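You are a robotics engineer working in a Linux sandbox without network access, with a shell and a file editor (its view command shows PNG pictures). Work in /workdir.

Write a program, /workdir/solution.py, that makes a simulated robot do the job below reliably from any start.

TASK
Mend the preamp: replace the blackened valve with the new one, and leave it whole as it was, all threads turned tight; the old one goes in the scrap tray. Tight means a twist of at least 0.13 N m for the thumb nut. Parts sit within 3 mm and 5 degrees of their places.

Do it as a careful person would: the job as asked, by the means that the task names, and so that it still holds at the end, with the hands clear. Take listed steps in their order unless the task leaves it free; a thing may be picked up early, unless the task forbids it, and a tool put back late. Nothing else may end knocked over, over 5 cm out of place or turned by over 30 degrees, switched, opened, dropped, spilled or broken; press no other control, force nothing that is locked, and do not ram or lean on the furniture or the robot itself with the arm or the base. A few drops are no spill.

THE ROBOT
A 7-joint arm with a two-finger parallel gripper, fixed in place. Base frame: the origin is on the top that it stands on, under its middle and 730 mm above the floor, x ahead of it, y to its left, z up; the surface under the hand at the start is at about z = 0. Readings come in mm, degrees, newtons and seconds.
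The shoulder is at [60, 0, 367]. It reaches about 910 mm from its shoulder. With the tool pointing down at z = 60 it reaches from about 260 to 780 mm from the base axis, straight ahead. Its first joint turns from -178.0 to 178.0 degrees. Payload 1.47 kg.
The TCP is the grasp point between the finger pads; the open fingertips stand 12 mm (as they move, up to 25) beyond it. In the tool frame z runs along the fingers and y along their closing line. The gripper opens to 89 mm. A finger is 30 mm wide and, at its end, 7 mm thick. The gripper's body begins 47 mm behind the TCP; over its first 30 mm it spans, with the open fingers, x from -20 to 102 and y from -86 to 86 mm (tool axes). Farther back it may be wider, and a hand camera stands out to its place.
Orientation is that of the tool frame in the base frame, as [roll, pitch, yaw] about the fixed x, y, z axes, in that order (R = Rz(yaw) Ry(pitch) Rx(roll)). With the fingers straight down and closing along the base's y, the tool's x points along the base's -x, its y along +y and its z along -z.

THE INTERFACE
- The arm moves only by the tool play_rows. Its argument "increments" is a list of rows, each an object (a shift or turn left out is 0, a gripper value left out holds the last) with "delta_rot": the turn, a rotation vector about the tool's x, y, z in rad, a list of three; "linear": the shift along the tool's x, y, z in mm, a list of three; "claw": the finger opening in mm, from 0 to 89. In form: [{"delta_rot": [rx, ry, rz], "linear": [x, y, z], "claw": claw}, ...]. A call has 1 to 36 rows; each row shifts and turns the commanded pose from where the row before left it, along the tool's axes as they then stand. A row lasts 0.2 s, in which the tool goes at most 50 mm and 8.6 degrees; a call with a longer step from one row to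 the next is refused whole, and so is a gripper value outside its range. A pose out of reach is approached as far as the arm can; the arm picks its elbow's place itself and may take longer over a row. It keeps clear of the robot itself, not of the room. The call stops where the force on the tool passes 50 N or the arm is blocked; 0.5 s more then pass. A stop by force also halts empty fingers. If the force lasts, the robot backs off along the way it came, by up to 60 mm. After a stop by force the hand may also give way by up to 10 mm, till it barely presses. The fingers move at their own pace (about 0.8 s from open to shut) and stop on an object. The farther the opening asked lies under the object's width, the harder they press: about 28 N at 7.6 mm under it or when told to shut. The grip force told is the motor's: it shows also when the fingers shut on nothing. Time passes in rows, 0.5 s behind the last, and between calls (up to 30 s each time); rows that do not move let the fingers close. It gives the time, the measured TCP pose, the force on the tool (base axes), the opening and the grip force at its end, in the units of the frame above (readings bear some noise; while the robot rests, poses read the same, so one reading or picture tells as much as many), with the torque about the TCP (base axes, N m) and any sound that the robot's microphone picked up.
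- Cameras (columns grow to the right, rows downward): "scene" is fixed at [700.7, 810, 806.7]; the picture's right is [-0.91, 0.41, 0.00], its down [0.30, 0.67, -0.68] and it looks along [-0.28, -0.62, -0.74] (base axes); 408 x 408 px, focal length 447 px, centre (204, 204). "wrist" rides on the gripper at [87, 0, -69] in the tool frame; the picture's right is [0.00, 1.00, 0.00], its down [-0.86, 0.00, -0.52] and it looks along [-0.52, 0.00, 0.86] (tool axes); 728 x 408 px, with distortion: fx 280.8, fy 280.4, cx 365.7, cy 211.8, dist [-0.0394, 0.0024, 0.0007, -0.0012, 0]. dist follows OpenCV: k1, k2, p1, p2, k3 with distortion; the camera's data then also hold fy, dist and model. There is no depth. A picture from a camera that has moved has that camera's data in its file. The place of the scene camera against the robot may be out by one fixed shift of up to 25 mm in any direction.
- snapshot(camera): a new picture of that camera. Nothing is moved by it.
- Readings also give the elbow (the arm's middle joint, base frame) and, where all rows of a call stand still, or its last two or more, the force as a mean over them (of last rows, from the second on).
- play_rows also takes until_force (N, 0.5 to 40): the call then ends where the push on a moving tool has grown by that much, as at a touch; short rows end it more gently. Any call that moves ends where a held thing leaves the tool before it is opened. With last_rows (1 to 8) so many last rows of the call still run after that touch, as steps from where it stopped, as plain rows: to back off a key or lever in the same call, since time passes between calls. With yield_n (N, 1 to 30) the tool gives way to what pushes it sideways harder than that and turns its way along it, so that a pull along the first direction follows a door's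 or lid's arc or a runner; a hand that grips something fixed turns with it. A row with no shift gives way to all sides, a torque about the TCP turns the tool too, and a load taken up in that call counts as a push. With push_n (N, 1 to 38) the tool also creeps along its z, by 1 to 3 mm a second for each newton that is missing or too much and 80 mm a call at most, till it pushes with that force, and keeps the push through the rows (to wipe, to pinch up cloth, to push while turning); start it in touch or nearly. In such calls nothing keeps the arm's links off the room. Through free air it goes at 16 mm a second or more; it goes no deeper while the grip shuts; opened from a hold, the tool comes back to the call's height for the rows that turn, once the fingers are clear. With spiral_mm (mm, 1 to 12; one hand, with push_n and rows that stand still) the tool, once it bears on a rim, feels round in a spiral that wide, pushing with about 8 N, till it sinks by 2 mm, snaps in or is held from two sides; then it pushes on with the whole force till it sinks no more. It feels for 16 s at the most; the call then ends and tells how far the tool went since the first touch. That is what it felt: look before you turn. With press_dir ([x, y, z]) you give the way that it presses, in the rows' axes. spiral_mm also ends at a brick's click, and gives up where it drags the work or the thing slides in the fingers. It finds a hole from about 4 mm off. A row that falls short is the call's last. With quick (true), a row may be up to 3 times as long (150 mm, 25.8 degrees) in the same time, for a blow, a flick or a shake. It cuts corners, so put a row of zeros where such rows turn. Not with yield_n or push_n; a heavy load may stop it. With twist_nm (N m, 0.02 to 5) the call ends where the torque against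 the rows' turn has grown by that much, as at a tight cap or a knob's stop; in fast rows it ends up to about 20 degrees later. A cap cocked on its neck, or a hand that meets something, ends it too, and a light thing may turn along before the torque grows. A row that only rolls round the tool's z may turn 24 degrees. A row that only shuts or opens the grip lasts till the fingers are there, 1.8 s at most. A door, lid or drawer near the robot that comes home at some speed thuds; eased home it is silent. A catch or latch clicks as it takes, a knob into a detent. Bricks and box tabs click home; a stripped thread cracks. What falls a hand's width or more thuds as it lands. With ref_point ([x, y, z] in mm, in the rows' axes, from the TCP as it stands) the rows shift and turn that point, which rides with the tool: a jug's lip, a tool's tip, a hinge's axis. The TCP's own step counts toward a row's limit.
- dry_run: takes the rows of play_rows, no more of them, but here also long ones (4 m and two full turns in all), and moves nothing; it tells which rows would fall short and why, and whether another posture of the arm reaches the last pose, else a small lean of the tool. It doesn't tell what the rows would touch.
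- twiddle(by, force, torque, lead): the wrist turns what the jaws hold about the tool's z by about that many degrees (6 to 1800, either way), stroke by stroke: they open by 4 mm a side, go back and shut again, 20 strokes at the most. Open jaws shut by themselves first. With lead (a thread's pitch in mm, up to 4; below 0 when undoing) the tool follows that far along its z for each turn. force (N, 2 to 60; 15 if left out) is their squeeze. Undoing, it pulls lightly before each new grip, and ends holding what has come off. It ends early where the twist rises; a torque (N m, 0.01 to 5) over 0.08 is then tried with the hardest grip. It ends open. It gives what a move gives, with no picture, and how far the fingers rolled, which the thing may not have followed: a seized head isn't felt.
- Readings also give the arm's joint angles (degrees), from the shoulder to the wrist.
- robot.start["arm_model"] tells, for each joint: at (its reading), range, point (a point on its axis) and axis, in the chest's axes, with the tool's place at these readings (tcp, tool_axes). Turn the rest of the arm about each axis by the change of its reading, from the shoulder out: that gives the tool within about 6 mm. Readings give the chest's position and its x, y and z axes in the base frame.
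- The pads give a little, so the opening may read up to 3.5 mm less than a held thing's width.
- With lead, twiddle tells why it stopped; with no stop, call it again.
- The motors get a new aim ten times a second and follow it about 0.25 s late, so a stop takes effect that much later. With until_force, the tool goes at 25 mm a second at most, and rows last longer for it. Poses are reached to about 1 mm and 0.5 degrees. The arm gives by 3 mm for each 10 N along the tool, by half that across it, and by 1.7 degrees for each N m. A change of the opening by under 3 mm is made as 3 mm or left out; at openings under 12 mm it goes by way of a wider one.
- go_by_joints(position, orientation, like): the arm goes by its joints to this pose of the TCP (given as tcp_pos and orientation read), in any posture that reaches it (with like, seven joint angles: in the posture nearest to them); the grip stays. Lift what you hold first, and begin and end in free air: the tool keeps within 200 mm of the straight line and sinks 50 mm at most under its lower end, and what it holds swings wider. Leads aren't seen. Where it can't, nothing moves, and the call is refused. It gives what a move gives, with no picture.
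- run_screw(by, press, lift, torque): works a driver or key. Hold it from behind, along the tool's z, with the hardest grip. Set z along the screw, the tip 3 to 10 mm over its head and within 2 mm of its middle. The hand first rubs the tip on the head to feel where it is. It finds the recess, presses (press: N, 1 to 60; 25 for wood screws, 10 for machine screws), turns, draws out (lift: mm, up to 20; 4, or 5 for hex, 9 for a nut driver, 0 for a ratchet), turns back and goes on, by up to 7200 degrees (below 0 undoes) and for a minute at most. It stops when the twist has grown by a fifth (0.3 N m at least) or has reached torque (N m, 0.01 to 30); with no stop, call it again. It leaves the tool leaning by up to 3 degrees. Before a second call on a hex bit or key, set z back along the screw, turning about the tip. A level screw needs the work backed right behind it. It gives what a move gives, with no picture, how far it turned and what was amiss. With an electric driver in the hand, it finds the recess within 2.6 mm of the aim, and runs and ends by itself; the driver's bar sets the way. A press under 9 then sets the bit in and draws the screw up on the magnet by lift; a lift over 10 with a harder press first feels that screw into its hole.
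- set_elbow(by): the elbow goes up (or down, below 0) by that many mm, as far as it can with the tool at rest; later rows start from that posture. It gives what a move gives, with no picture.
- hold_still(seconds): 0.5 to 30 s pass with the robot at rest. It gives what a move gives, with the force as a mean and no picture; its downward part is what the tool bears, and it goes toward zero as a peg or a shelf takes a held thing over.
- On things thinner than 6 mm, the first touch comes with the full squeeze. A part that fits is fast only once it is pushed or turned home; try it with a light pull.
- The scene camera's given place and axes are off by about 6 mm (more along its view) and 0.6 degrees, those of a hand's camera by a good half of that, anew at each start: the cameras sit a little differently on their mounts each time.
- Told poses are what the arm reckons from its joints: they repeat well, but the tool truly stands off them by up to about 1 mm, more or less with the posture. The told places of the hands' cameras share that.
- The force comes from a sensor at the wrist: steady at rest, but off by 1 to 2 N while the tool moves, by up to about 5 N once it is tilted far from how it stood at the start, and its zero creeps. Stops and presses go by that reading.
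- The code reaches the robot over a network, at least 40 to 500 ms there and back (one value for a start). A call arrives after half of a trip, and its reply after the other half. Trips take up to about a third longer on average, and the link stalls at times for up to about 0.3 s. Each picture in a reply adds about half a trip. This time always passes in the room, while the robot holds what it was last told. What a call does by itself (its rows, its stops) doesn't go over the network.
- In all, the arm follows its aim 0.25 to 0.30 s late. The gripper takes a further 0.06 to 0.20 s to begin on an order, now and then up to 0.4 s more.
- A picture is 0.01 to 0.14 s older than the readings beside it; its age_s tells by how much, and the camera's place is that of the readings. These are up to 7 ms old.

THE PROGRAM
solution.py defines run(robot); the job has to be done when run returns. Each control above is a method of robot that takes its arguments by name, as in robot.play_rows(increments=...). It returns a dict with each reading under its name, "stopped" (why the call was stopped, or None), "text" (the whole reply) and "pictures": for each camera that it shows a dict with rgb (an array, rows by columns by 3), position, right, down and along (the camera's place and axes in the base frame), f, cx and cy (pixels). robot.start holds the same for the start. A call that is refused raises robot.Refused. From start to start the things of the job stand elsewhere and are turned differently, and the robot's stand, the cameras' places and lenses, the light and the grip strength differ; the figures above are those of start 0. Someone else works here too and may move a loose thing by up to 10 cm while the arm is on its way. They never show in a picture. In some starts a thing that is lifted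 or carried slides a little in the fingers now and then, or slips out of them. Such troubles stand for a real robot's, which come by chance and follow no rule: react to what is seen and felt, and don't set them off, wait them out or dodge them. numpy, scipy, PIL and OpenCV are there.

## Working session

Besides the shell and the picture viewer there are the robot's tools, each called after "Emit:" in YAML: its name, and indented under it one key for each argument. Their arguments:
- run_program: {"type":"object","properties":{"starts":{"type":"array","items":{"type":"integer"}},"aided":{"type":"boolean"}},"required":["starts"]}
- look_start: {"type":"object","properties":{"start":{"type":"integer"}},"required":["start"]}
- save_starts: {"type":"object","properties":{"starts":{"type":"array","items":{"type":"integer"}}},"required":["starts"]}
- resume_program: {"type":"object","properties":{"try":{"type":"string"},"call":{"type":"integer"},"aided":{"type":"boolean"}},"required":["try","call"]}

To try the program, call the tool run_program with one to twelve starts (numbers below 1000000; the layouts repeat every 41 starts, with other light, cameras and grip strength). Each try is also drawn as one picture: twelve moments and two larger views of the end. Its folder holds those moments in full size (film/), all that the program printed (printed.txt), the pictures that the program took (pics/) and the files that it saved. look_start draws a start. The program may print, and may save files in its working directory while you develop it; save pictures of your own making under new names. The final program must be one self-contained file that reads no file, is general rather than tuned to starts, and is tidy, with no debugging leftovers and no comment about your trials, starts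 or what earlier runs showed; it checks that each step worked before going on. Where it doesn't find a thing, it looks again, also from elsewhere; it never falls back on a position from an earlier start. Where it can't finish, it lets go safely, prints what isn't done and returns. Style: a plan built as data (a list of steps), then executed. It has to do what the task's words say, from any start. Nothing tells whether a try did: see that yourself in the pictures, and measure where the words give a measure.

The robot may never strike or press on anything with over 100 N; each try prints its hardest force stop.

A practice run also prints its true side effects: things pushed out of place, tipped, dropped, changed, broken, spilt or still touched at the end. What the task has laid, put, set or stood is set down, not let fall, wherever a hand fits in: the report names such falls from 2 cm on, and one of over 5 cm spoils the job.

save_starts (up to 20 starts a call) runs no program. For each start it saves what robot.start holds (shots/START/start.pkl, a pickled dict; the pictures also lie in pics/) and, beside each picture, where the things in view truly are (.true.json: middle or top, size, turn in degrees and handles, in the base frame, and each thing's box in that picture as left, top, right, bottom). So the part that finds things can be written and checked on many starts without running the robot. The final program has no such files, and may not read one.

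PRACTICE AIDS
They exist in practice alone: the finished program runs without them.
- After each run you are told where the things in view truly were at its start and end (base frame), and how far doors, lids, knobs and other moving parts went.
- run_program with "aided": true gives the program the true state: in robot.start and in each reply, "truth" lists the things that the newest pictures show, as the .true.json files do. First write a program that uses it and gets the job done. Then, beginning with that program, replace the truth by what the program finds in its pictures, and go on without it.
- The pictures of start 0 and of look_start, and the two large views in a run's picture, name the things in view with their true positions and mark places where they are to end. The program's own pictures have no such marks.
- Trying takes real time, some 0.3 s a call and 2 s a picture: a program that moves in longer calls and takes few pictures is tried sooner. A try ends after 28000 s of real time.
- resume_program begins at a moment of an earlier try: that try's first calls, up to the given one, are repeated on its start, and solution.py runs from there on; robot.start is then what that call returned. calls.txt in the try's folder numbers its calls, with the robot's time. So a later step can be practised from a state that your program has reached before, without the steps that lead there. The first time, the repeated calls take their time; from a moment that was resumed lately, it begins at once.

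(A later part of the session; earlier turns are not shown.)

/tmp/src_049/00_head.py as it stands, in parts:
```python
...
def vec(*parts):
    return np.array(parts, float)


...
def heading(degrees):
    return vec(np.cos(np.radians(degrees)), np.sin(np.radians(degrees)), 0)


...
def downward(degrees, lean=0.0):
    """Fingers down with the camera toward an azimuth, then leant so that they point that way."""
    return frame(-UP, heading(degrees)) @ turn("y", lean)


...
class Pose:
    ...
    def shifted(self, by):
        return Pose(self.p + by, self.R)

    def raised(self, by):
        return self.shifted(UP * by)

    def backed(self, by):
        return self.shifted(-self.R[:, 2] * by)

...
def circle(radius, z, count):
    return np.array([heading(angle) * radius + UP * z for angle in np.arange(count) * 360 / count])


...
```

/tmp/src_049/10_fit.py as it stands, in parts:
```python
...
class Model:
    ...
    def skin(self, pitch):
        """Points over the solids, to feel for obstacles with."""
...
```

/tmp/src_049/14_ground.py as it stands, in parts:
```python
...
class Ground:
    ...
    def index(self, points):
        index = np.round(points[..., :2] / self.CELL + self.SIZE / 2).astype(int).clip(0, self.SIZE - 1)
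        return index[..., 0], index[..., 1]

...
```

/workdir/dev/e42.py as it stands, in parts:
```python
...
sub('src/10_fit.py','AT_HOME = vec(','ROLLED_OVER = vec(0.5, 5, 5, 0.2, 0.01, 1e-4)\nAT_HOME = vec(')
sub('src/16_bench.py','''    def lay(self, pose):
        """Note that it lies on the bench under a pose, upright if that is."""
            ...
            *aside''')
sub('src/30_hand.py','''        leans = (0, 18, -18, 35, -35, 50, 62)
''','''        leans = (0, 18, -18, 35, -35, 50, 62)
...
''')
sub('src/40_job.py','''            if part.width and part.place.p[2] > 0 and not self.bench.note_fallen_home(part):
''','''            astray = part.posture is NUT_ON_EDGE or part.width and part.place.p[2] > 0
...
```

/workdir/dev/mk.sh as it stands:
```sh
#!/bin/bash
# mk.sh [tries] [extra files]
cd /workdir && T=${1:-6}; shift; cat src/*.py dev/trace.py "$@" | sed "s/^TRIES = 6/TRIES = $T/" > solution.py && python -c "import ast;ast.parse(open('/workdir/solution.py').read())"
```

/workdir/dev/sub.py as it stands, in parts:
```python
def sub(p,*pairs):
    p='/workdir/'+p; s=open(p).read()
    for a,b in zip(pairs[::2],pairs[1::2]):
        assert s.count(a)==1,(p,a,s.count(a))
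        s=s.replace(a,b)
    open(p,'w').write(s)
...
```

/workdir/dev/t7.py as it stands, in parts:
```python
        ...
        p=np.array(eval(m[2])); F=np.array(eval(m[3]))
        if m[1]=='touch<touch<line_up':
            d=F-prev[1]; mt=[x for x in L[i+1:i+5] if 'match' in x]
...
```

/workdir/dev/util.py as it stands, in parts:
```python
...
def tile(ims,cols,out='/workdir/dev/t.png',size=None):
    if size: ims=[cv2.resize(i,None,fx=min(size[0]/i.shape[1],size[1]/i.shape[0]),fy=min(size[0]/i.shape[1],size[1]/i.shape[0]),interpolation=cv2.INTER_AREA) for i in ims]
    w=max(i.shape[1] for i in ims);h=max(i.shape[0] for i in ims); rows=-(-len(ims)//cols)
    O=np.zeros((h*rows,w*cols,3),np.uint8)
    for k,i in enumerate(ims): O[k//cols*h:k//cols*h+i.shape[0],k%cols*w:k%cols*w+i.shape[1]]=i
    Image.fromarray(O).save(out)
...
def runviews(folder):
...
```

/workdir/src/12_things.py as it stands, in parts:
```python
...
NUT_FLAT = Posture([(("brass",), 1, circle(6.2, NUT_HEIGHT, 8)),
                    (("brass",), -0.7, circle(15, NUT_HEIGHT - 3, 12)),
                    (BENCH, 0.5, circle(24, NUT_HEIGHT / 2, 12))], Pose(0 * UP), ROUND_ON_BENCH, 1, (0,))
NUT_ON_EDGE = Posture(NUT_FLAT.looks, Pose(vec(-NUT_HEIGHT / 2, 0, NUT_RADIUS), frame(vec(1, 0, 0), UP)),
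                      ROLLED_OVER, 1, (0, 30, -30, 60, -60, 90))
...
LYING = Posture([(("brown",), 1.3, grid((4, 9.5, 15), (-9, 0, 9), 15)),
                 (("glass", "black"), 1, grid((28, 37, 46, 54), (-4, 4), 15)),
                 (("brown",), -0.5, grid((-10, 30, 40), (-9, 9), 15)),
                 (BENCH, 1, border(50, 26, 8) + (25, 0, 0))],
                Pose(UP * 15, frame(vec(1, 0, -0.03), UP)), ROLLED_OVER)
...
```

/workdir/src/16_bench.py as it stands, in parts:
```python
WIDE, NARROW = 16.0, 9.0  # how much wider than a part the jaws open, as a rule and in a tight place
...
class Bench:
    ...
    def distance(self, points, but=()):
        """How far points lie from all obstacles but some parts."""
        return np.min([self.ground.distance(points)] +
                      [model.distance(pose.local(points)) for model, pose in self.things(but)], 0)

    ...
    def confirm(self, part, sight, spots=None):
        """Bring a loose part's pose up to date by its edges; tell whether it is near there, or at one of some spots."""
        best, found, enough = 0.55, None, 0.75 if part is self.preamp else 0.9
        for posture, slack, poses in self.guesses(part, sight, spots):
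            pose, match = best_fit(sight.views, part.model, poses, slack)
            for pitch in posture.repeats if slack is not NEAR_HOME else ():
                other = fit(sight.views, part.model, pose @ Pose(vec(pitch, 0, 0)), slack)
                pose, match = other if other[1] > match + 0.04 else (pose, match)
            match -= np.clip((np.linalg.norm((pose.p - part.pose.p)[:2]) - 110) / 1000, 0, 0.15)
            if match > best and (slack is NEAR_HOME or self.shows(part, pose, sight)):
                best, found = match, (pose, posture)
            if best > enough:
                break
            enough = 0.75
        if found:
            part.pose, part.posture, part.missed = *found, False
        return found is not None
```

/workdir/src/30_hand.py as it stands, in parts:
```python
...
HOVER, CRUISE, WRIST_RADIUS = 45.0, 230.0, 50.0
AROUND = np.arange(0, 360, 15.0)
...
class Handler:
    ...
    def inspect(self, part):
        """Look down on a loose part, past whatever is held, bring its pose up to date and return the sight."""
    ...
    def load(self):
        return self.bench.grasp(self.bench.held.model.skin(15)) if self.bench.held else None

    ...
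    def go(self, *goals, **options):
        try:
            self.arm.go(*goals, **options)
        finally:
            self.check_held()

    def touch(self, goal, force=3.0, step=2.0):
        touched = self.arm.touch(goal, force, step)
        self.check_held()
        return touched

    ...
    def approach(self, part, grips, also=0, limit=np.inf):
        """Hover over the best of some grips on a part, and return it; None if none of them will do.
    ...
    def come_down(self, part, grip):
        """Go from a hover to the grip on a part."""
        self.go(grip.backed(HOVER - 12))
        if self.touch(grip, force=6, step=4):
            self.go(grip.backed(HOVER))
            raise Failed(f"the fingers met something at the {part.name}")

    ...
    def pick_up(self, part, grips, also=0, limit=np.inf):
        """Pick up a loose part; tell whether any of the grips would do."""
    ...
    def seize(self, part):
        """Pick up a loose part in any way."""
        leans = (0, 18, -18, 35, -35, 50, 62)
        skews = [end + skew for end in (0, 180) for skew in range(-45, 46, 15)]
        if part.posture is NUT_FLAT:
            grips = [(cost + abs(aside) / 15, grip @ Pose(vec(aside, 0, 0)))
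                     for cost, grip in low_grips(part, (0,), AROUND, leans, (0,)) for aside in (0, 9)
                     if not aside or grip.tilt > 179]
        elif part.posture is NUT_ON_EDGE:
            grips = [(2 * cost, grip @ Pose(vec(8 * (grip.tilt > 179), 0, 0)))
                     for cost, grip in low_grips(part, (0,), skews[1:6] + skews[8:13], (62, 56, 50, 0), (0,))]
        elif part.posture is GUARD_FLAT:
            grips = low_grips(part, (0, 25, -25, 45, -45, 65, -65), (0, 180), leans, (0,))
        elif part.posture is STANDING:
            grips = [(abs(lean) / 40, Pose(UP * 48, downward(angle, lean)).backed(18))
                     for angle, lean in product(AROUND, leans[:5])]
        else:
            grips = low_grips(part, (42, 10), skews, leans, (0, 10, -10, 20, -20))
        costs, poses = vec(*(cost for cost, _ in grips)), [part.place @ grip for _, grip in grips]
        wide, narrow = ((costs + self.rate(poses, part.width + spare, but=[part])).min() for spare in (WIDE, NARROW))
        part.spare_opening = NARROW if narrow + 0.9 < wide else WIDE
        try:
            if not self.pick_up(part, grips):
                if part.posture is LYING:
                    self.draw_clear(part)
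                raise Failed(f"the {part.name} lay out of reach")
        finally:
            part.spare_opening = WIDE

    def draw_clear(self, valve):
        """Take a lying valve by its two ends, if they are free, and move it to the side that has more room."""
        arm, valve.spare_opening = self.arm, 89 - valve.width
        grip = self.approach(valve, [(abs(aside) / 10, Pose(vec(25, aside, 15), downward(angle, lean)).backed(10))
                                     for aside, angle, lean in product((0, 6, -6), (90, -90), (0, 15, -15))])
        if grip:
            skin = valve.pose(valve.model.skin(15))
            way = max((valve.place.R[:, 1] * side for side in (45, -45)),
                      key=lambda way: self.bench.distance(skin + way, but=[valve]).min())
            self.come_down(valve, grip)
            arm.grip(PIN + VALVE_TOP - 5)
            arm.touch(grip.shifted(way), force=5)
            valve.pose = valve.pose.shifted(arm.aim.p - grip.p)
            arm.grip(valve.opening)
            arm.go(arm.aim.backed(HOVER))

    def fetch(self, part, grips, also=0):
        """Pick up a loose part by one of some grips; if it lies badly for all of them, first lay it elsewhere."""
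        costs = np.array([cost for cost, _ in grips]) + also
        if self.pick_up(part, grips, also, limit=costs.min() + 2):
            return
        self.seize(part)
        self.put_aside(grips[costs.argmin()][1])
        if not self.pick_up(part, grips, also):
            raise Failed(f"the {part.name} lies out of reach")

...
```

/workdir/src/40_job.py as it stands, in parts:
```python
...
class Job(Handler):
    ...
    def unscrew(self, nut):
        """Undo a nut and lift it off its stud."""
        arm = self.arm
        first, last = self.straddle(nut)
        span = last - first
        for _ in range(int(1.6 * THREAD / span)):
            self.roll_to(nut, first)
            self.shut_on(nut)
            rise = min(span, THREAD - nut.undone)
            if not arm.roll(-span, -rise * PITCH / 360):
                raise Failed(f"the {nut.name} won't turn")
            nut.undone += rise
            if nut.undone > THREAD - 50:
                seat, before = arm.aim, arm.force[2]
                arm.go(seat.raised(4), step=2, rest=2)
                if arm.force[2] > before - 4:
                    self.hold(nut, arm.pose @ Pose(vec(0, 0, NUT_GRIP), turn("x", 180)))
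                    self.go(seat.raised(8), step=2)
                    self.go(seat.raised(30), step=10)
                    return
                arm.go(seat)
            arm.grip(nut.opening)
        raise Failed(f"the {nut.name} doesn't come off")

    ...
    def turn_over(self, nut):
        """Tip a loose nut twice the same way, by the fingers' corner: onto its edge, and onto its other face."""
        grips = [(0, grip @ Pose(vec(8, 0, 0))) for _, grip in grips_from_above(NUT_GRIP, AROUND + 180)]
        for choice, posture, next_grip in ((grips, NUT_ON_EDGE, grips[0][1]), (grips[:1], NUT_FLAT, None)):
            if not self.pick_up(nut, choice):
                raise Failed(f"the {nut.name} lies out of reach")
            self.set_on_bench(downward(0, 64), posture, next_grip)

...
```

```bash
cd /workdir && python3 - <<'EOF'
import sys,re; sys.path.insert(0,'dev')
from sub import sub
s=open('src/30_hand.py').read()
old=s[s.index("    def draw_clear(self, valve):"):s.index("    def fetch(self, part, grips, also=0):")]
sub('src/30_hand.py',old,'''    def draw_clear(self, part):
        """Pinch a nut where there is room, or a lying valve at its two ends, and move it a little into the open."""
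        arm, (middle, angles, part.spare_opening) = self.arm, (vec(0, 0, 9), AROUND, WIDE)
        if part.posture is LYING:
            middle, angles, part.spare_opening = vec(25, 0, 5), (90, -90), 89 - part.width
        grips = [(abs(aside) / 10, Pose(middle + aside * heading(angle), downward(angle, lean)).backed(19)
                  .raised(abs(lean) / 4)) for aside, angle, lean in product((0, 6, -6, 12), angles, (0, -8, -15, 15))]
        grip = self.approach(part, grips)
        if grip:
            ways = circle(45, 0, 12)
            skins = part.pose(part.model.skin(10)) + ways[:, None]
            self.come_down(part, grip)
            arm.grip(part.opening - 25)
            arm.touch(grip.shifted(ways[self.bench.distance(skins, but=[part]).min(1).argmax()]), force=5)
            part.pose = part.pose.shifted(arm.aim.p - grip.p)
            arm.grip(part.opening)
            arm.go(arm.aim.backed(HOVER))

''',
"                if part.posture is LYING:\n                    self.draw_clear(part)","                if part.posture in (LYING, NUT_FLAT, NUT_ON_EDGE):\n                    self.draw_clear(part)")
sub('src/30_hand.py',"""        arm, (middle, angles, part.spare_opening) = self.arm, (vec(0, 0, 9), AROUND, WIDE)
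""","""        arm = self.arm
        middle, angles, part.spare_opening = vec(0, 0, 9), AROUND, WIDE
""")
sub('src/16_bench.py',"            enough = 0.75\n","            enough = 0.9 if part in self.nuts else 0.75\n")
sub('src/40_job.py',"""            if not self.pick_up(nut, choice):
""","""            self.inspect(nut)
            if not self.pick_up(nut, choice):
""")
EOF
cat >> dev/flip.py <<'EOF'
EOF
dev/mk.sh 6 dev/flip.py
```

```text
(no output)
```

Emit:
run_program:
  starts: [153,182,157,158,159,160]

```text
start 153: the program ran to its end; ended at 1692 s after 925 calls; force stops 0; side effects: none; picture: runs/053_start153/film.png
truly, at the start (base frame, mm): valve preamp middle [421.0, 170.0, 58.0], turned -155.0 degrees; valve guard middle [413.0, 187.0, 100.0], turned -155.0 degrees; valve middle [440.0, 199.0, 61.0], turned -155.0 degrees; valve middle [845.0, 188.0, 15.0], turned 92.0 degrees; thumb nut middle [487.0, 221.0, 112.0], turned -155.0 degrees; thumb nut middle [339.0, 152.0, 112.0], turned -155.0 degrees; blackened valve middle [386.0, 174.0, 61.0], turned -155.0 degrees; scrap tray top [635.0, 128.0, 4.0], turned 121.0 degrees; scrap tray middle [635.0, 128.0, 13.0], turned 121.0 degrees; valve block middle [716.0, 225.0, 10.0], turned -135.0 degrees; noise module middle [424.0, -109.0, 26.0], turned -138.0 degrees
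truly, at the end (base frame, mm): valve preamp middle [420.0, 170.0, 58.0], turned -155.0 degrees; valve guard middle [413.0, 186.0, 100.0], turned -155.0 degrees; valve middle [440.0, 199.0, 61.0], turned -155.0 degrees; valve middle [386.0, 174.0, 62.0], turned -155.0 degrees; thumb nut middle [487.0, 221.0, 112.0], turned 60.0 degrees; thumb nut middle [339.0, 152.0, 112.0], turned 111.0 degrees; blackened valve middle [647.0, 119.0, 19.0], turned -62.0 degrees; scrap tray top [635.0, 128.0, 4.0], turned 121.0 degrees; scrap tray middle [635.0, 128.0, 13.0], turned 121.0 degrees; noise module middle [424.0, -109.0, 26.0], turned -138.0 degrees; valve block middle [716.0, 225.0, 10.0], turned -135.0 degrees
Trying to calibrate the hand camera: the pictures of the preamp don't agree.
Trying to take off the left thumb nut: the left thumb nut slipped out of the jaws.
Trying to screw on the right thumb nut: the right thumb nut took no thread that way up.
The preamp is mended.

start 182: the program ran to its end; ended at 1371 s after 817 calls; force stops 0; side effects: none; picture: runs/053_start182/film.png
truly, at the start (base frame, mm): valve preamp middle [513.0, 396.0, 58.0], turned -88.0 degrees; valve guard middle [495.0, 395.0, 100.0], turned -88.0 degrees; valve middle [494.0, 425.0, 61.0], turned -88.0 degrees; valve middle [854.0, 259.0, 15.0], turned -153.0 degrees; thumb nut middle [492.0, 477.0, 112.0], turned -88.0 degrees; thumb nut middle [497.0, 313.0, 112.0], turned -88.0 degrees; blackened valve middle [496.0, 365.0, 61.0], turned -88.0 degrees; scrap tray top [720.0, 212.0, 4.0], turned -39.0 degrees
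truly, at the end (base frame, mm): valve preamp middle [512.0, 396.0, 58.0], turned -88.0 degrees; valve guard middle [494.0, 395.0, 100.0], turned -88.0 degrees; valve middle [493.0, 425.0, 61.0], turned -88.0 degrees; valve middle [495.0, 366.0, 61.0], turned -88.0 degrees; thumb nut middle [492.0, 477.0, 112.0], turned -10.0 degrees; thumb nut middle [497.0, 313.0, 112.0], turned 84.0 degrees; blackened valve middle [727.0, 215.0, 19.0], turned 132.0 degrees; scrap tray top [720.0, 212.0, 4.0], turned -39.0 degrees; scrap tray middle [720.0, 212.0, 13.0], turned -39.0 degrees
Trying to fit the new valve: the new valve lay out of reach.
Trying to screw on the right thumb nut: the right thumb nut took no thread that way up.
The preamp is mended.

start 157: the program ran to its end; ended at 2051 s after 1040 calls; force stops 0; side effects: preamp nut2 on the floor; picture: runs/053_start157/film.png
truly, at the start (base frame, mm): valve preamp middle [421.0, 409.0, 58.0], turned -128.0 degrees; valve guard middle [407.0, 420.0, 100.0], turned -128.0 degrees; valve middle [425.0, 443.0, 61.0], turned -128.0 degrees; valve middle [806.0, 288.0, 15.0], turned 59.0 degrees; thumb nut middle [457.0, 484.0, 112.0], turned -128.0 degrees; thumb nut middle [357.0, 355.0, 112.0], turned -128.0 degrees; blackened valve middle [389.0, 396.0, 61.0], turned -128.0 degrees; scrap tray top [412.0, 91.0, 4.0], turned 149.0 degrees; scrap tray middle [412.0, 91.0, 13.0], turned 149.0 degrees; noise module middle [354.0, -38.0, 26.0], turned -138.0 degrees; preamp leaflet middle [665.0, 3.0, 133.0], turned -136.0 degrees; valve block middle [645.0, 296.0, 10.0], turned -135.0 degrees; modular synth case middle [175.0, -104.0, 22.0], turned -135.0 degrees
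truly, at the end (base frame, mm): valve preamp middle [421.0, 409.0, 58.0], turned -128.0 degrees; valve guard middle [407.0, 421.0, 100.0], turned -128.0 degrees; valve middle [426.0, 443.0, 61.0], turned -128.0 degrees; valve middle [389.0, 396.0, 61.0], turned -128.0 degrees; thumb nut middle [457.0, 484.0, 112.0], turned -24.0 degrees; thumb nut middle [-1099.0, 430.0, -720.0], turned 63.0 degrees; blackened valve middle [426.0, 90.0, 19.0], turned 148.0 degrees; scrap tray top [412.0, 91.0, 4.0], turned 149.0 degrees
Trying to fit the new valve: the fingers met something at the new valve.
Trying to screw on the right thumb nut: the right thumb nut slipped out of the jaws.
Trying to screw on the right thumb nut: can't find the right thumb nut.
Trying to screw on the right thumb nut: can't find the right thumb nut.
Trying to screw on the right thumb nut: can't find the right thumb nut.
Trying to screw on the right thumb nut: can't find the right thumb nut.
Trying to screw on the right thumb nut: can't find the right thumb nut.
Not done: screw on the right thumb nut; slide the preamp back; look the work over.

start 158: the program ran to its end; ended at 900 s after 493 calls; force stops 0; side effects: preamp valve2 broken; picture: runs/053_start158/film.png
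truly, at the start (base frame, mm): valve preamp middle [49.0, 596.0, 58.0], turned -98.0 degrees; valve guard middle [31.0, 599.0, 100.0], turned -98.0 degrees; valve middle [35.0, 628.0, 61.0], turned -98.0 degrees; valve middle [212.0, 618.0, 15.0], turned 99.0 degrees; thumb nut middle [43.0, 680.0, 112.0], turned -98.0 degrees; thumb nut middle [19.0, 518.0, 112.0], turned -98.0 degrees; blackened valve middle [26.0, 569.0, 61.0], turned -98.0 degrees; scrap tray top [239.0, 379.0, 4.0], turned 179.0 degrees
truly, at the end (base frame, mm): valve preamp middle [49.0, 596.0, 58.0], turned -98.0 degrees; valve guard middle [107.0, 414.0, 5.0], turned -119.0 degrees; valve middle [35.0, 628.0, 61.0], turned -98.0 degrees; valve middle [330.0, 7535.0, -60731.0], turned 126.0 degrees; thumb nut middle [305.0, 504.0, 7.0], turned 65.0 degrees; thumb nut middle [-20.0, 432.0, 7.0], turned -75.0 degrees; blackened valve middle [243.0, 363.0, 19.0], turned -113.0 degrees; scrap tray top [239.0, 379.0, 4.0], turned 179.0 degrees
Trying to flip: the arm was stopped on its way: stopped in row 1: the arm was blocked (arm near the robot's body); the commanded pose is now the measured one.
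Trying to fit the new valve: the new valve lay out of reach.
Trying to fit the new valve: the new valve slipped out of the jaws.
Trying to fit the new valve: the arm didn't get there: None.
Trying to fit the new valve: the arm didn't get there: None.
Trying to fit the new valve: the arm didn't get there: None.
Trying to fit the new valve: the arm didn't get there: None.
Not done: fit the new valve; put the guard back; screw on the left thumb nut; screw on the right thumb nut; slide the preamp back; look the work over.

start 159: the program ran to its end; ended at 1317 s after 798 calls; force stops 0; side effects: none; picture: runs/053_start159/film.png
truly, at the start (base frame, mm): valve preamp middle [586.0, 369.0, 58.0], turned 149.0 degrees; valve guard middle [595.0, 385.0, 100.0], turned 149.0 degrees; valve middle [621.0, 370.0, 61.0], turned 149.0 degrees; valve middle [784.0, 297.0, 14.0], turned -141.0 degrees; thumb nut middle [666.0, 343.0, 112.0], turned 149.0 degrees; thumb nut middle [525.0, 427.0, 112.0], turned 149.0 degrees; blackened valve middle [569.0, 400.0, 61.0], turned 149.0 degrees; scrap tray top [566.0, 106.0, 4.0], turned -135.0 degrees; noise module middle [495.0, 33.0, 26.0], turned -138.0 degrees; scrap tray middle [566.0, 106.0, 13.0], turned -135.0 degrees; modular synth leaflet middle [476.0, -278.0, 133.0], turned -135.0 degrees; modular synth case middle [316.0, -33.0, 22.0], turned -135.0 degrees; preamp leaflet middle [791.0, 55.0, 133.0], turned -138.0 degrees
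truly, at the end (base frame, mm): valve preamp middle [586.0, 369.0, 58.0], turned 150.0 degrees; valve guard middle [595.0, 385.0, 100.0], turned 150.0 degrees; valve middle [621.0, 369.0, 61.0], turned 150.0 degrees; valve middle [569.0, 400.0, 61.0], turned 150.0 degrees; thumb nut middle [666.0, 343.0, 112.0], turned -99.0 degrees; thumb nut middle [524.0, 426.0, 112.0], turned 3.0 degrees; blackened valve middle [559.0, 128.0, 19.0], turned 49.0 degrees; scrap tray top [566.0, 106.0, 4.0], turned -135.0 degrees; valve block middle [806.0, 354.0, 10.0], turned -130.0 degrees; scrap tray middle [566.0, 106.0, 13.0], turned -135.0 degrees; preamp leaflet middle [791.0, 55.0, 133.0], turned -138.0 degrees
Trying to screw on the right thumb nut: the right thumb nut took no thread that way up.
The preamp is mended.

start 160: the program ran to its end; ended at 1323 s after 780 calls; force stops 0; side effects: none; picture: runs/053_start160/film.png
truly, at the start (base frame, mm): valve preamp middle [496.0, 287.0, 58.0], turned -161.0 degrees; valve guard middle [490.0, 304.0, 100.0], turned -161.0 degrees; valve middle [518.0, 314.0, 61.0], turned -161.0 degrees; valve middle [686.0, 218.0, 15.0], turned 108.0 degrees; thumb nut middle [568.0, 331.0, 112.0], turned -161.0 degrees; thumb nut middle [413.0, 277.0, 112.0], turned -161.0 degrees; blackened valve middle [462.0, 294.0, 61.0], turned -161.0 degrees; scrap tray top [601.0, 71.0, 4.0], turned -135.0 degrees; noise module middle [530.0, -3.0, 26.0], turned -138.0 degrees; scrap tray middle [601.0, 71.0, 13.0], turned -135.0 degrees; modular synth case middle [351.0, -68.0, 22.0], turned -135.0 degrees
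truly, at the end (base frame, mm): valve preamp middle [496.0, 287.0, 58.0], turned -161.0 degrees; valve guard middle [490.0, 304.0, 100.0], turned -161.0 degrees; valve middle [518.0, 314.0, 61.0], turned -161.0 degrees; valve middle [462.0, 294.0, 62.0], turned -161.0 degrees; thumb nut middle [568.0, 331.0, 112.0], turned 44.0 degrees; thumb nut middle [413.0, 277.0, 112.0], turned 79.0 degrees; blackened valve middle [595.0, 75.0, 19.0], turned 53.0 degrees; scrap tray top [601.0, 71.0, 4.0], turned -135.0 degrees; scrap tray middle [601.0, 71.0, 13.0], turned -135.0 degrees; noise module middle [530.0, -3.0, 26.0], turned -138.0 degrees
Trying to screw on the right thumb nut: the right thumb nut took no thread that way up.
The preamp is mended.
```

```bash
cd /workdir && f() { grep -v "look$\|swing<view\|seen preamp\|seen scrap\|seen guard\|seen left\|search\|fit 214\| 398 \| 90 match\| 100 match\| 214 \| 5[0-9][0-9] match\|get_clear\|survey<\|58 match" runs/053_start$1/trace.txt | grep -m$4 -B$2 "FAILED.*$3" | sed 's/ Mz [-0-9.]*//; s/{.until_force.: [0-9.]*} //; s/touch<touch</t</; s/ az / /' | cut -c1-135; }; echo 157; f 157 9 slipped 1; f 157 5 "fingers met" 1; echo 158; f 158 9 slipped 1; f 158 4 "arm near" 1; f 158 5 "didn't get" 1;  echo 159; grep -A12 "== wedge" runs/053_start159/trace.txt | grep -v "best(\|search\|look" | cut -c1-150; grep -h "valve block" runs/0[34]*_start36/*.txt | head -1
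```

```text
157
   seen right thumb nut True [297.11 384.14  -0.17] -135.04 
#693 1362.60 come_down<close_on<pick_up  [289.3, 386.1, 60.4] 165.10 q7 -104 F [-0.1, -0.6, 0.1] gap 34.80  
#694 1365.20 t<come_down [289.7, 385.9, 27.3] 165.20 q7 -103 F [-0.1, -0.4, 0.0] gap 34.80  
#695 1366.70 grip<shut_on<close_on  [289.6, 385.8, 27.5] 165.10 q7 -103 F [-0.1, -0.6, 0.4] gap 19.20  
   hold [-7.73 -0.   27.65] [-179.91   -0.05  -59.86]
#696 1368.20 pick_up<turn_over<fit_nut  [289.3, 386.5, 37.8] 165.10 q7 -103 F [0.0, -0.6, -0.4] gap 19.20  
#697 1369.50 pick_up<turn_over<fit_nut  [289.5, 385.6, 72.5] 165.10 q7 -105 F [0.0, -0.6, -0.3] gap 19.20  
#698 1376.80 travel<set_on_bench<turn_over  [289.0, 386.3, 230.5] 165.10 q7 -106 F [0.1, -0.7, -0.3] gap 0.00 STOP stopped in row 4: th
   FAILED the arm was stopped on its way: stopped in row 4: the held thing left the tool; the commanded pose is now the measured one
   FAILED the right thumb nut slipped out of the jaws
#313 637.70 t<travel [356.3, 464.3, 77.4] 179.10 q7 -125 F [0.0, 0.3, 0.7] gap 36.50  
   seen new valve True [319.19 410.17  15.79] 50.44 
#316 641.20 come_down<close_on<pick_up  [353.0, 460.0, 66.3] 179.60 q7 -125 F [0.1, 0.6, 0.6] gap 36.50  
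#317 644.20 t<come_down [345.6, 450.1, 42.1] 179.60 q7 -125 F [-0.1, 0.2, 2.0] gap 36.50 STOP stopped in row 9: the force on the tool c
#318 645.30 come_down<close_on<pick_up  [356.0, 464.0, 77.0] 179.60 q7 -125 F [0.0, 0.3, 0.3] gap 36.50  
   FAILED the fingers met something at the new valve
158
   grasp [17.87 -0.17 49.61] [179.98  37.6   -0.4 ] vs home
#417 723.90 travel<set_on_bench<put_aside  [-120.7, 377.7, 179.7] 0.00 q7 165 F [0.9, -0.2, -0.7] gap 27.40  stops so far: 2
#418 REFUSED it found no way there; nothing moved {'position': [-119.0, 253.0, 150.0], 'like': [96.0, 19.0, 21.0, 129.0, 7.0, 70.0, 107
   FAILED the robot refused: it found no way there; nothing moved
#419 726.90 swing<swing<travel  [-119.8, 253.2, 150.4] 6.10 q7 128 F [0.7, 0.2, -1.2] gap 27.40  stops so far: 2
#420 REFUSED it found no way there; nothing moved {'position': [-38.0, 356.0, 180.0], 'like': [91.0, -4.0, 0.0, 154.0, 67.0, 40.0, 50.0
   FAILED the robot refused: it found no way there; nothing moved
#421 729.40 swing<swing<travel  [-88.3, 302.1, 143.2] -14.50 q7 110 F [0.6, -0.3, 0.1] gap 0.00 STOP stopped in row 9: the held thing l
   FAILED the arm didn't get there: stopped in row 9: the held thing left the tool; the commanded pose is now the measured one
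   FAILED the new valve slipped out of the jaws
#195 328.80 t<set_down [-13.1, 416.9, 25.2] -15.10 q7 167 F [0.0, 0.4, 0.5] gap 20.20 STOP stopped in row 7: the force on the tool chan
#196 329.60 release<set_down<set_on_bench  [-13.1, 416.8, 25.2] -15.10 q7 167 F [0.0, 0.3, 0.3] gap 20.20  
#197 330.70 grip<release<set_down  [-13.1, 416.8, 25.1] -15.10 q7 167 F [-0.1, 0.1, 0.1] gap 34.90  
#198 331.40 release<set_down<set_on_bench  [-13.1, 416.8, 25.2] -15.10 q7 167 F [-0.1, 0.1, 0.0] gap 34.90 STOP stopped in row 1: the a
   FAILED the arm was stopped on its way: stopped in row 1: the arm was blocked (arm near the robot's body); the commanded pose is now 
   FAILED the robot refused: it found no way there; nothing moved
#419 726.90 swing<swing<travel  [-119.8, 253.2, 150.4] 6.10 q7 128 F [0.7, 0.2, -1.2] gap 27.40  stops so far: 2
#420 REFUSED it found no way there; nothing moved {'position': [-38.0, 356.0, 180.0], 'like': [91.0, -4.0, 0.0, 154.0, 67.0, 40.0, 50.0
   FAILED the robot refused: it found no way there; nothing moved
#421 729.40 swing<swing<travel  [-88.3, 302.1, 143.2] -14.50 q7 110 F [0.6, -0.3, 0.1] gap 0.00 STOP stopped in row 9: the held thing l
   FAILED the arm didn't get there: stopped in row 9: the held thing left the tool; the commanded pose is now the measured one
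159
== wedge 12
#254 426.30 swing<travel<approach  [770.6, 288.0, 180.9] az -65.70 q7 103 F [-0.3, -0.3, 0.6] Mz 0.03 gap 43.00  
#255 431.20 touch<touch<travel {'until_force': 10} [770.5, 287.9, 78.1] az -65.70 q7 107 F [-0.2, -0.5, 0.5] Mz 0.06 gap 43.00  
   seen new valve True [770.88 318.05  14.82] -60.92 
#258 433.60 come_down<close_on<pick_up  [775.3, 281.5, 68.1] az -63.10 q7 104 F [-0.5, -0.3, 0.4] Mz 0.03 gap 43.00  
#259 436.00 touch<touch<come_down {'until_force': 6} [789.8, 279.1, 38.5] az -63.20 q7 101 F [-0.3, -0.4, 0.6] Mz 0.03 gap 43.00  
#260 437.60 grip<shut_on<close_on  [789.3, 279.0, 37.8] az -63.10 q7 101 F [-0.3, -0.4, 0.6] Mz 0.03 gap 27.60  
   hold [-47.97   0.     9.26] [-44.21  62.51 -47.63]
```

```bash
cd /workdir && grep -B4 "didn't get there: None" runs/053_start158/trace.txt | cut -c1-260 | head -12; grep -c REFUSED runs/04[78]*/trace.txt | awk -F: '{s+=$2} END {print s}'; grep -h REFUSED runs/04[5-9]*/trace.txt | sed 's/REFUSED it found no way there; nothing moved//' | cut -c1-190 | head -24; python3 -c "
import pickle;s=pickle.load(open('shots/18/start.pkl','rb'));print(s['arm_model']['range'])"
```

```text
   seen new valve True [-136.48  168.25   14.86] 9.79 
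#442 REFUSED it found no way there; nothing moved {'position': [-114.0, 169.0, 224.0], 'like': [136.0, -40.0, 0.0, 169.0, 0.0, 51.0, 17.0], 'orientation': [180.0, 0.0, 119.0]} from None
   FAILED the robot refused: it found no way there; nothing moved
#443 784.70 swing<travel<inspect  [-105.9, 262.5, 245.4] az 119.50 q7 29 F [0.5, -0.1, 0.0] Mz -0.01 gap 0.00  stops so far: 2
   FAILED the arm didn't get there: None
--
   seen new valve False
#458 REFUSED it found no way there; nothing moved {'position': [-114.0, 169.0, 224.0], 'like': [136.0, -40.0, 0.0, 169.0, 0.0, 51.0, 62.0], 'orientation': [180.0, 0.0, 74.0]} from None
   FAILED the robot refused: it found no way there; nothing moved
#459 824.60 swing<travel<inspect  [-71.2, 256.9, 276.0] az 73.90 q7 58 F [0.6, -0.1, -0.3] Mz -0.01 gap 0.00  stops so far: 2
   FAILED the arm didn't get there: None
--
16
#230  {'position': [203.0, 371.0, 180.0], 'like': [60.0, 11.0, 0.0, 171.0, -15.0, -47.0, -1.0], 'orientation': [180.0, -45.0, 76.0]} from None
#193  {'position': [518.0, 79.0, 180.0], 'like': [26.0, 12.0, 0.0, 138.0, -82.0, 47.0, 140.0], 'orientation': [180.0, -50.0, -45.0]} from None
#243  {'position': [561.0, 198.0, 180.0], 'like': [19.0, 17.0, 0.0, 128.0, -95.0, 11.0, -70.0], 'orientation': [180.0, 37.0, -180.0]} from [31.6, 18.5, 2.8, 131.3, -105.4, 41.0, 143.0]
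#334  {'position': [497.0, 94.0, 180.0], 'like': [17.0, 5.0, 0.0, 143.0, 109.0, 8.0, 60.0], 'orientation': [-180.0, 35.0, -150.0]} from None
#371  {'position': [533.0, 112.0, 180.0], 'like': [18.0, 11.0, 0.0, 137.0, 104.0, 7.0, 66.0], 'orientation': [-180.0, 35.0, -150.0]} from None
#197  {'position': [483.0, 52.0, 180.0], 'like': [21.0, 5.0, 0.0, 146.0, -82.0, 41.0, 137.0], 'orientation': [180.0, -45.0, -45.0]} from None
#239  {'position': [560.0, 198.0, 180.0], 'like': [19.0, 17.0, 0.0, 129.0, -94.0, 11.0, -71.0], 'orientation': [180.0, 37.0, 180.0]} from [32.1, 18.6, 2.8, 131.1, -103.5, 41.7, 142.8]
#190  {'position': [550.0, 49.0, 180.0], 'like': [19.0, 15.0, 0.0, 134.0, -86.0, 44.0, 138.0], 'orientation': [180.0, -50.0, -45.0]} from None
#219  {'position': [226.0, 292.0, 180.0], 'like': [29.0, 18.0, 0.0, 136.0, 51.0, 78.0, -158.0], 'orientation': [-180.0, -63.0, 150.0]} from [30.3, 37.7, -0.7, 104.0, -18.5, 60.7, -24.9]
#232  {'position': [-63.0, 413.0, 180.0], 'like': [124.0, 37.0, 0.0, 99.0, -32.0, 91.0, 153.0], 'orientation': [180.0, -55.0, -15.0]} from [94.2, 2.2, 5.9, 142.1, 3.1, 34.6, -67.3]
#191  {'position': [549.0, 125.0, 180.0], 'like': [30.0, 19.0, 0.0, 128.0, -76.0, 49.0, 137.0], 'orientation': [180.0, -50.0, -45.0]} from None
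#192  {'position': [583.0, 89.0, 180.0], 'like': [23.0, 21.0, 0.0, 125.0, -80.0, 46.0, 135.0], 'orientation': [180.0, -50.0, -45.0]} from None
#239  {'position': [684.0, 161.0, 180.0], 'like': [27.0, 63.0, 0.0, 50.0, -36.0, 89.0, -56.0], 'orientation': [-180.0, 41.0, 90.0]} from [33.0, 59.9, -2.3, 59.6, -46.5, 83.0, 122.3]
#194  {'position': [651.0, 128.0, 180.0], 'like': [17.0, 26.0, 0.0, 119.0, -119.0, 30.0, 142.0], 'orientation': [180.0, -55.0, -15.0]} from None
#191  {'position': [623.0, 122.0, 180.0], 'like': [25.0, 28.0, 0.0, 115.0, -76.0, 48.0, 130.0], 'orientation': [180.0, -50.0, -45.0]} from None
#290  {'position': [546.0, 210.0, 180.0], 'like': [36.0, 23.0, 0.0, 119.0, -58.0, 48.0, -55.0], 'orientation': [180.0, 40.0, 135.0]} from [47.5, 23.6, -0.5, 121.3, -63.6, 60.1, 138.3]
#191  {'position': [480.0, 74.0, 180.0], 'like': [13.0, 1.0, 0.0, 149.0, -100.0, 23.0, 130.0], 'orientation': [180.0, -40.0, -23.0]} from None
#195  {'position': [480.0, 47.0, 180.0], 'like': [20.0, 4.0, 0.0, 147.0, -82.0, 41.0, 137.0], 'orientation': [180.0, -45.0, -45.0]} from None
#193  {'position': [550.0, 49.0, 180.0], 'like': [19.0, 15.0, 0.0, 134.0, -87.0, 44.0, 138.0], 'orientation': [180.0, -50.0, -45.0]} from None
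#192  {'position': [550.0, 49.0, 180.0], 'like': [19.0, 15.0, 0.0, 135.0, -87.0, 44.0, 138.0], 'orientation': [180.0, -50.0, -45.0]} from None
#226  {'position': [-30.0, 396.0, 180.0], 'like': [125.0, 26.0, 0.0, 118.0, -43.0, 79.0, 151.0], 'orientation': [180.0, -55.0, 0.0]} from [95.0, 22.0, 0.9, 123.9, 3.6, 74.2, 1.5]
#190  {'position': [566.0, 104.0, 180.0], 'like': [8.0, 15.0, 0.0, 130.0, -125.0, 7.0, 133.0], 'orientation': [180.0, -40.0, -2.0]} from None
#246  {'position': [387.0, 371.0, 180.0], 'like': [63.0, 25.0, 0.0, 113.0, -41.0, 62.0, -45.0], 'orientation': [179.0, 37.0, 134.0]} from [74.1, 37.5, -0.4, 98.7, -39.6, 86.5, 147.3]
#341  {'position': [427.0, 217.0, 180.0], 'like': [22.0, 2.0, 0.0, 148.0, 87.0, 32.0, 49.0], 'orientation': [180.0, 41.0, -105.0]} from [29.3, 11.2, 0.3, 155.7, 48.1, -11.1, 24.1]
[[-175.0, 175.0], [-116.0, 118.0], [-175.0, 175.0], [-3.0, 181.0], [-175.0, 175.0], [-95.0, 178.0], [-175.0, 175.0]]
```

```bash
cd /workdir && python3 - <<'EOF'
import json,glob
for s in (36,77):
  for f in glob.glob(f'shots/{s}/pics/*.true.json'):
    print(s,[(t['name'],t.get('centre'),t.get('yaw')) for t in json.load(open(f))['things'] if 'block' in t['name'] or t['name']=='valve'])
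EOF
cat > dev/q27.py <<'EOF'
from util import *
ims=[]
V=runviews('/workdir/runs/053_start159'); ns=sorted(V)
for n in (ns[1],257): ims.append(np.clip(V[n].rgb*1.3,0,255).astype(np.uint8))
tile(ims,2,size=(640,360))
EOF
cd dev; python q27.py
```

```text
36 [('valve', [621.0, 370.0, 61.0], 149.0), ('valve', [784.0, 297.0, 14.0], -141.0)]
36 [('valve', [621.0, 370.0, 61.0], 149.0), ('valve', [784.0, 297.0, 14.0], -141.0)]
```

View /workdir/dev/t.png

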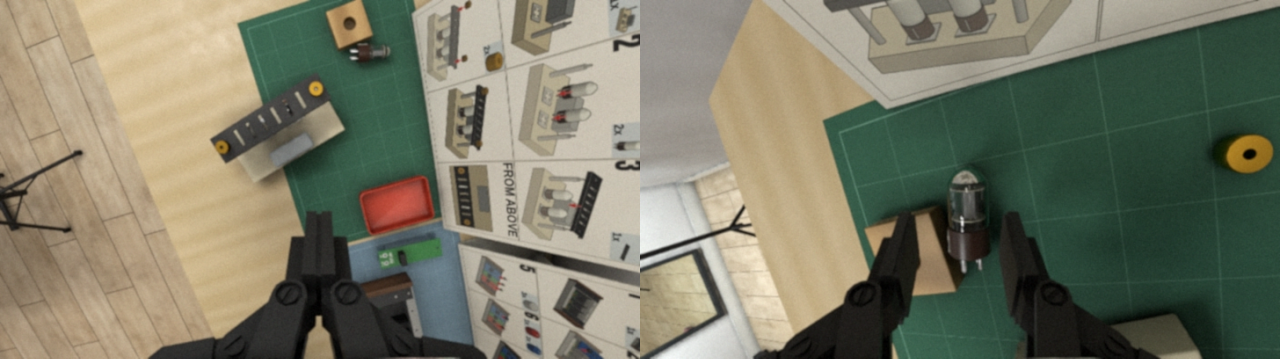

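```bash
cd /workdir && dev/mk.sh 6 && awk 'length>120' src/*.py
```

```text
(no output)
```

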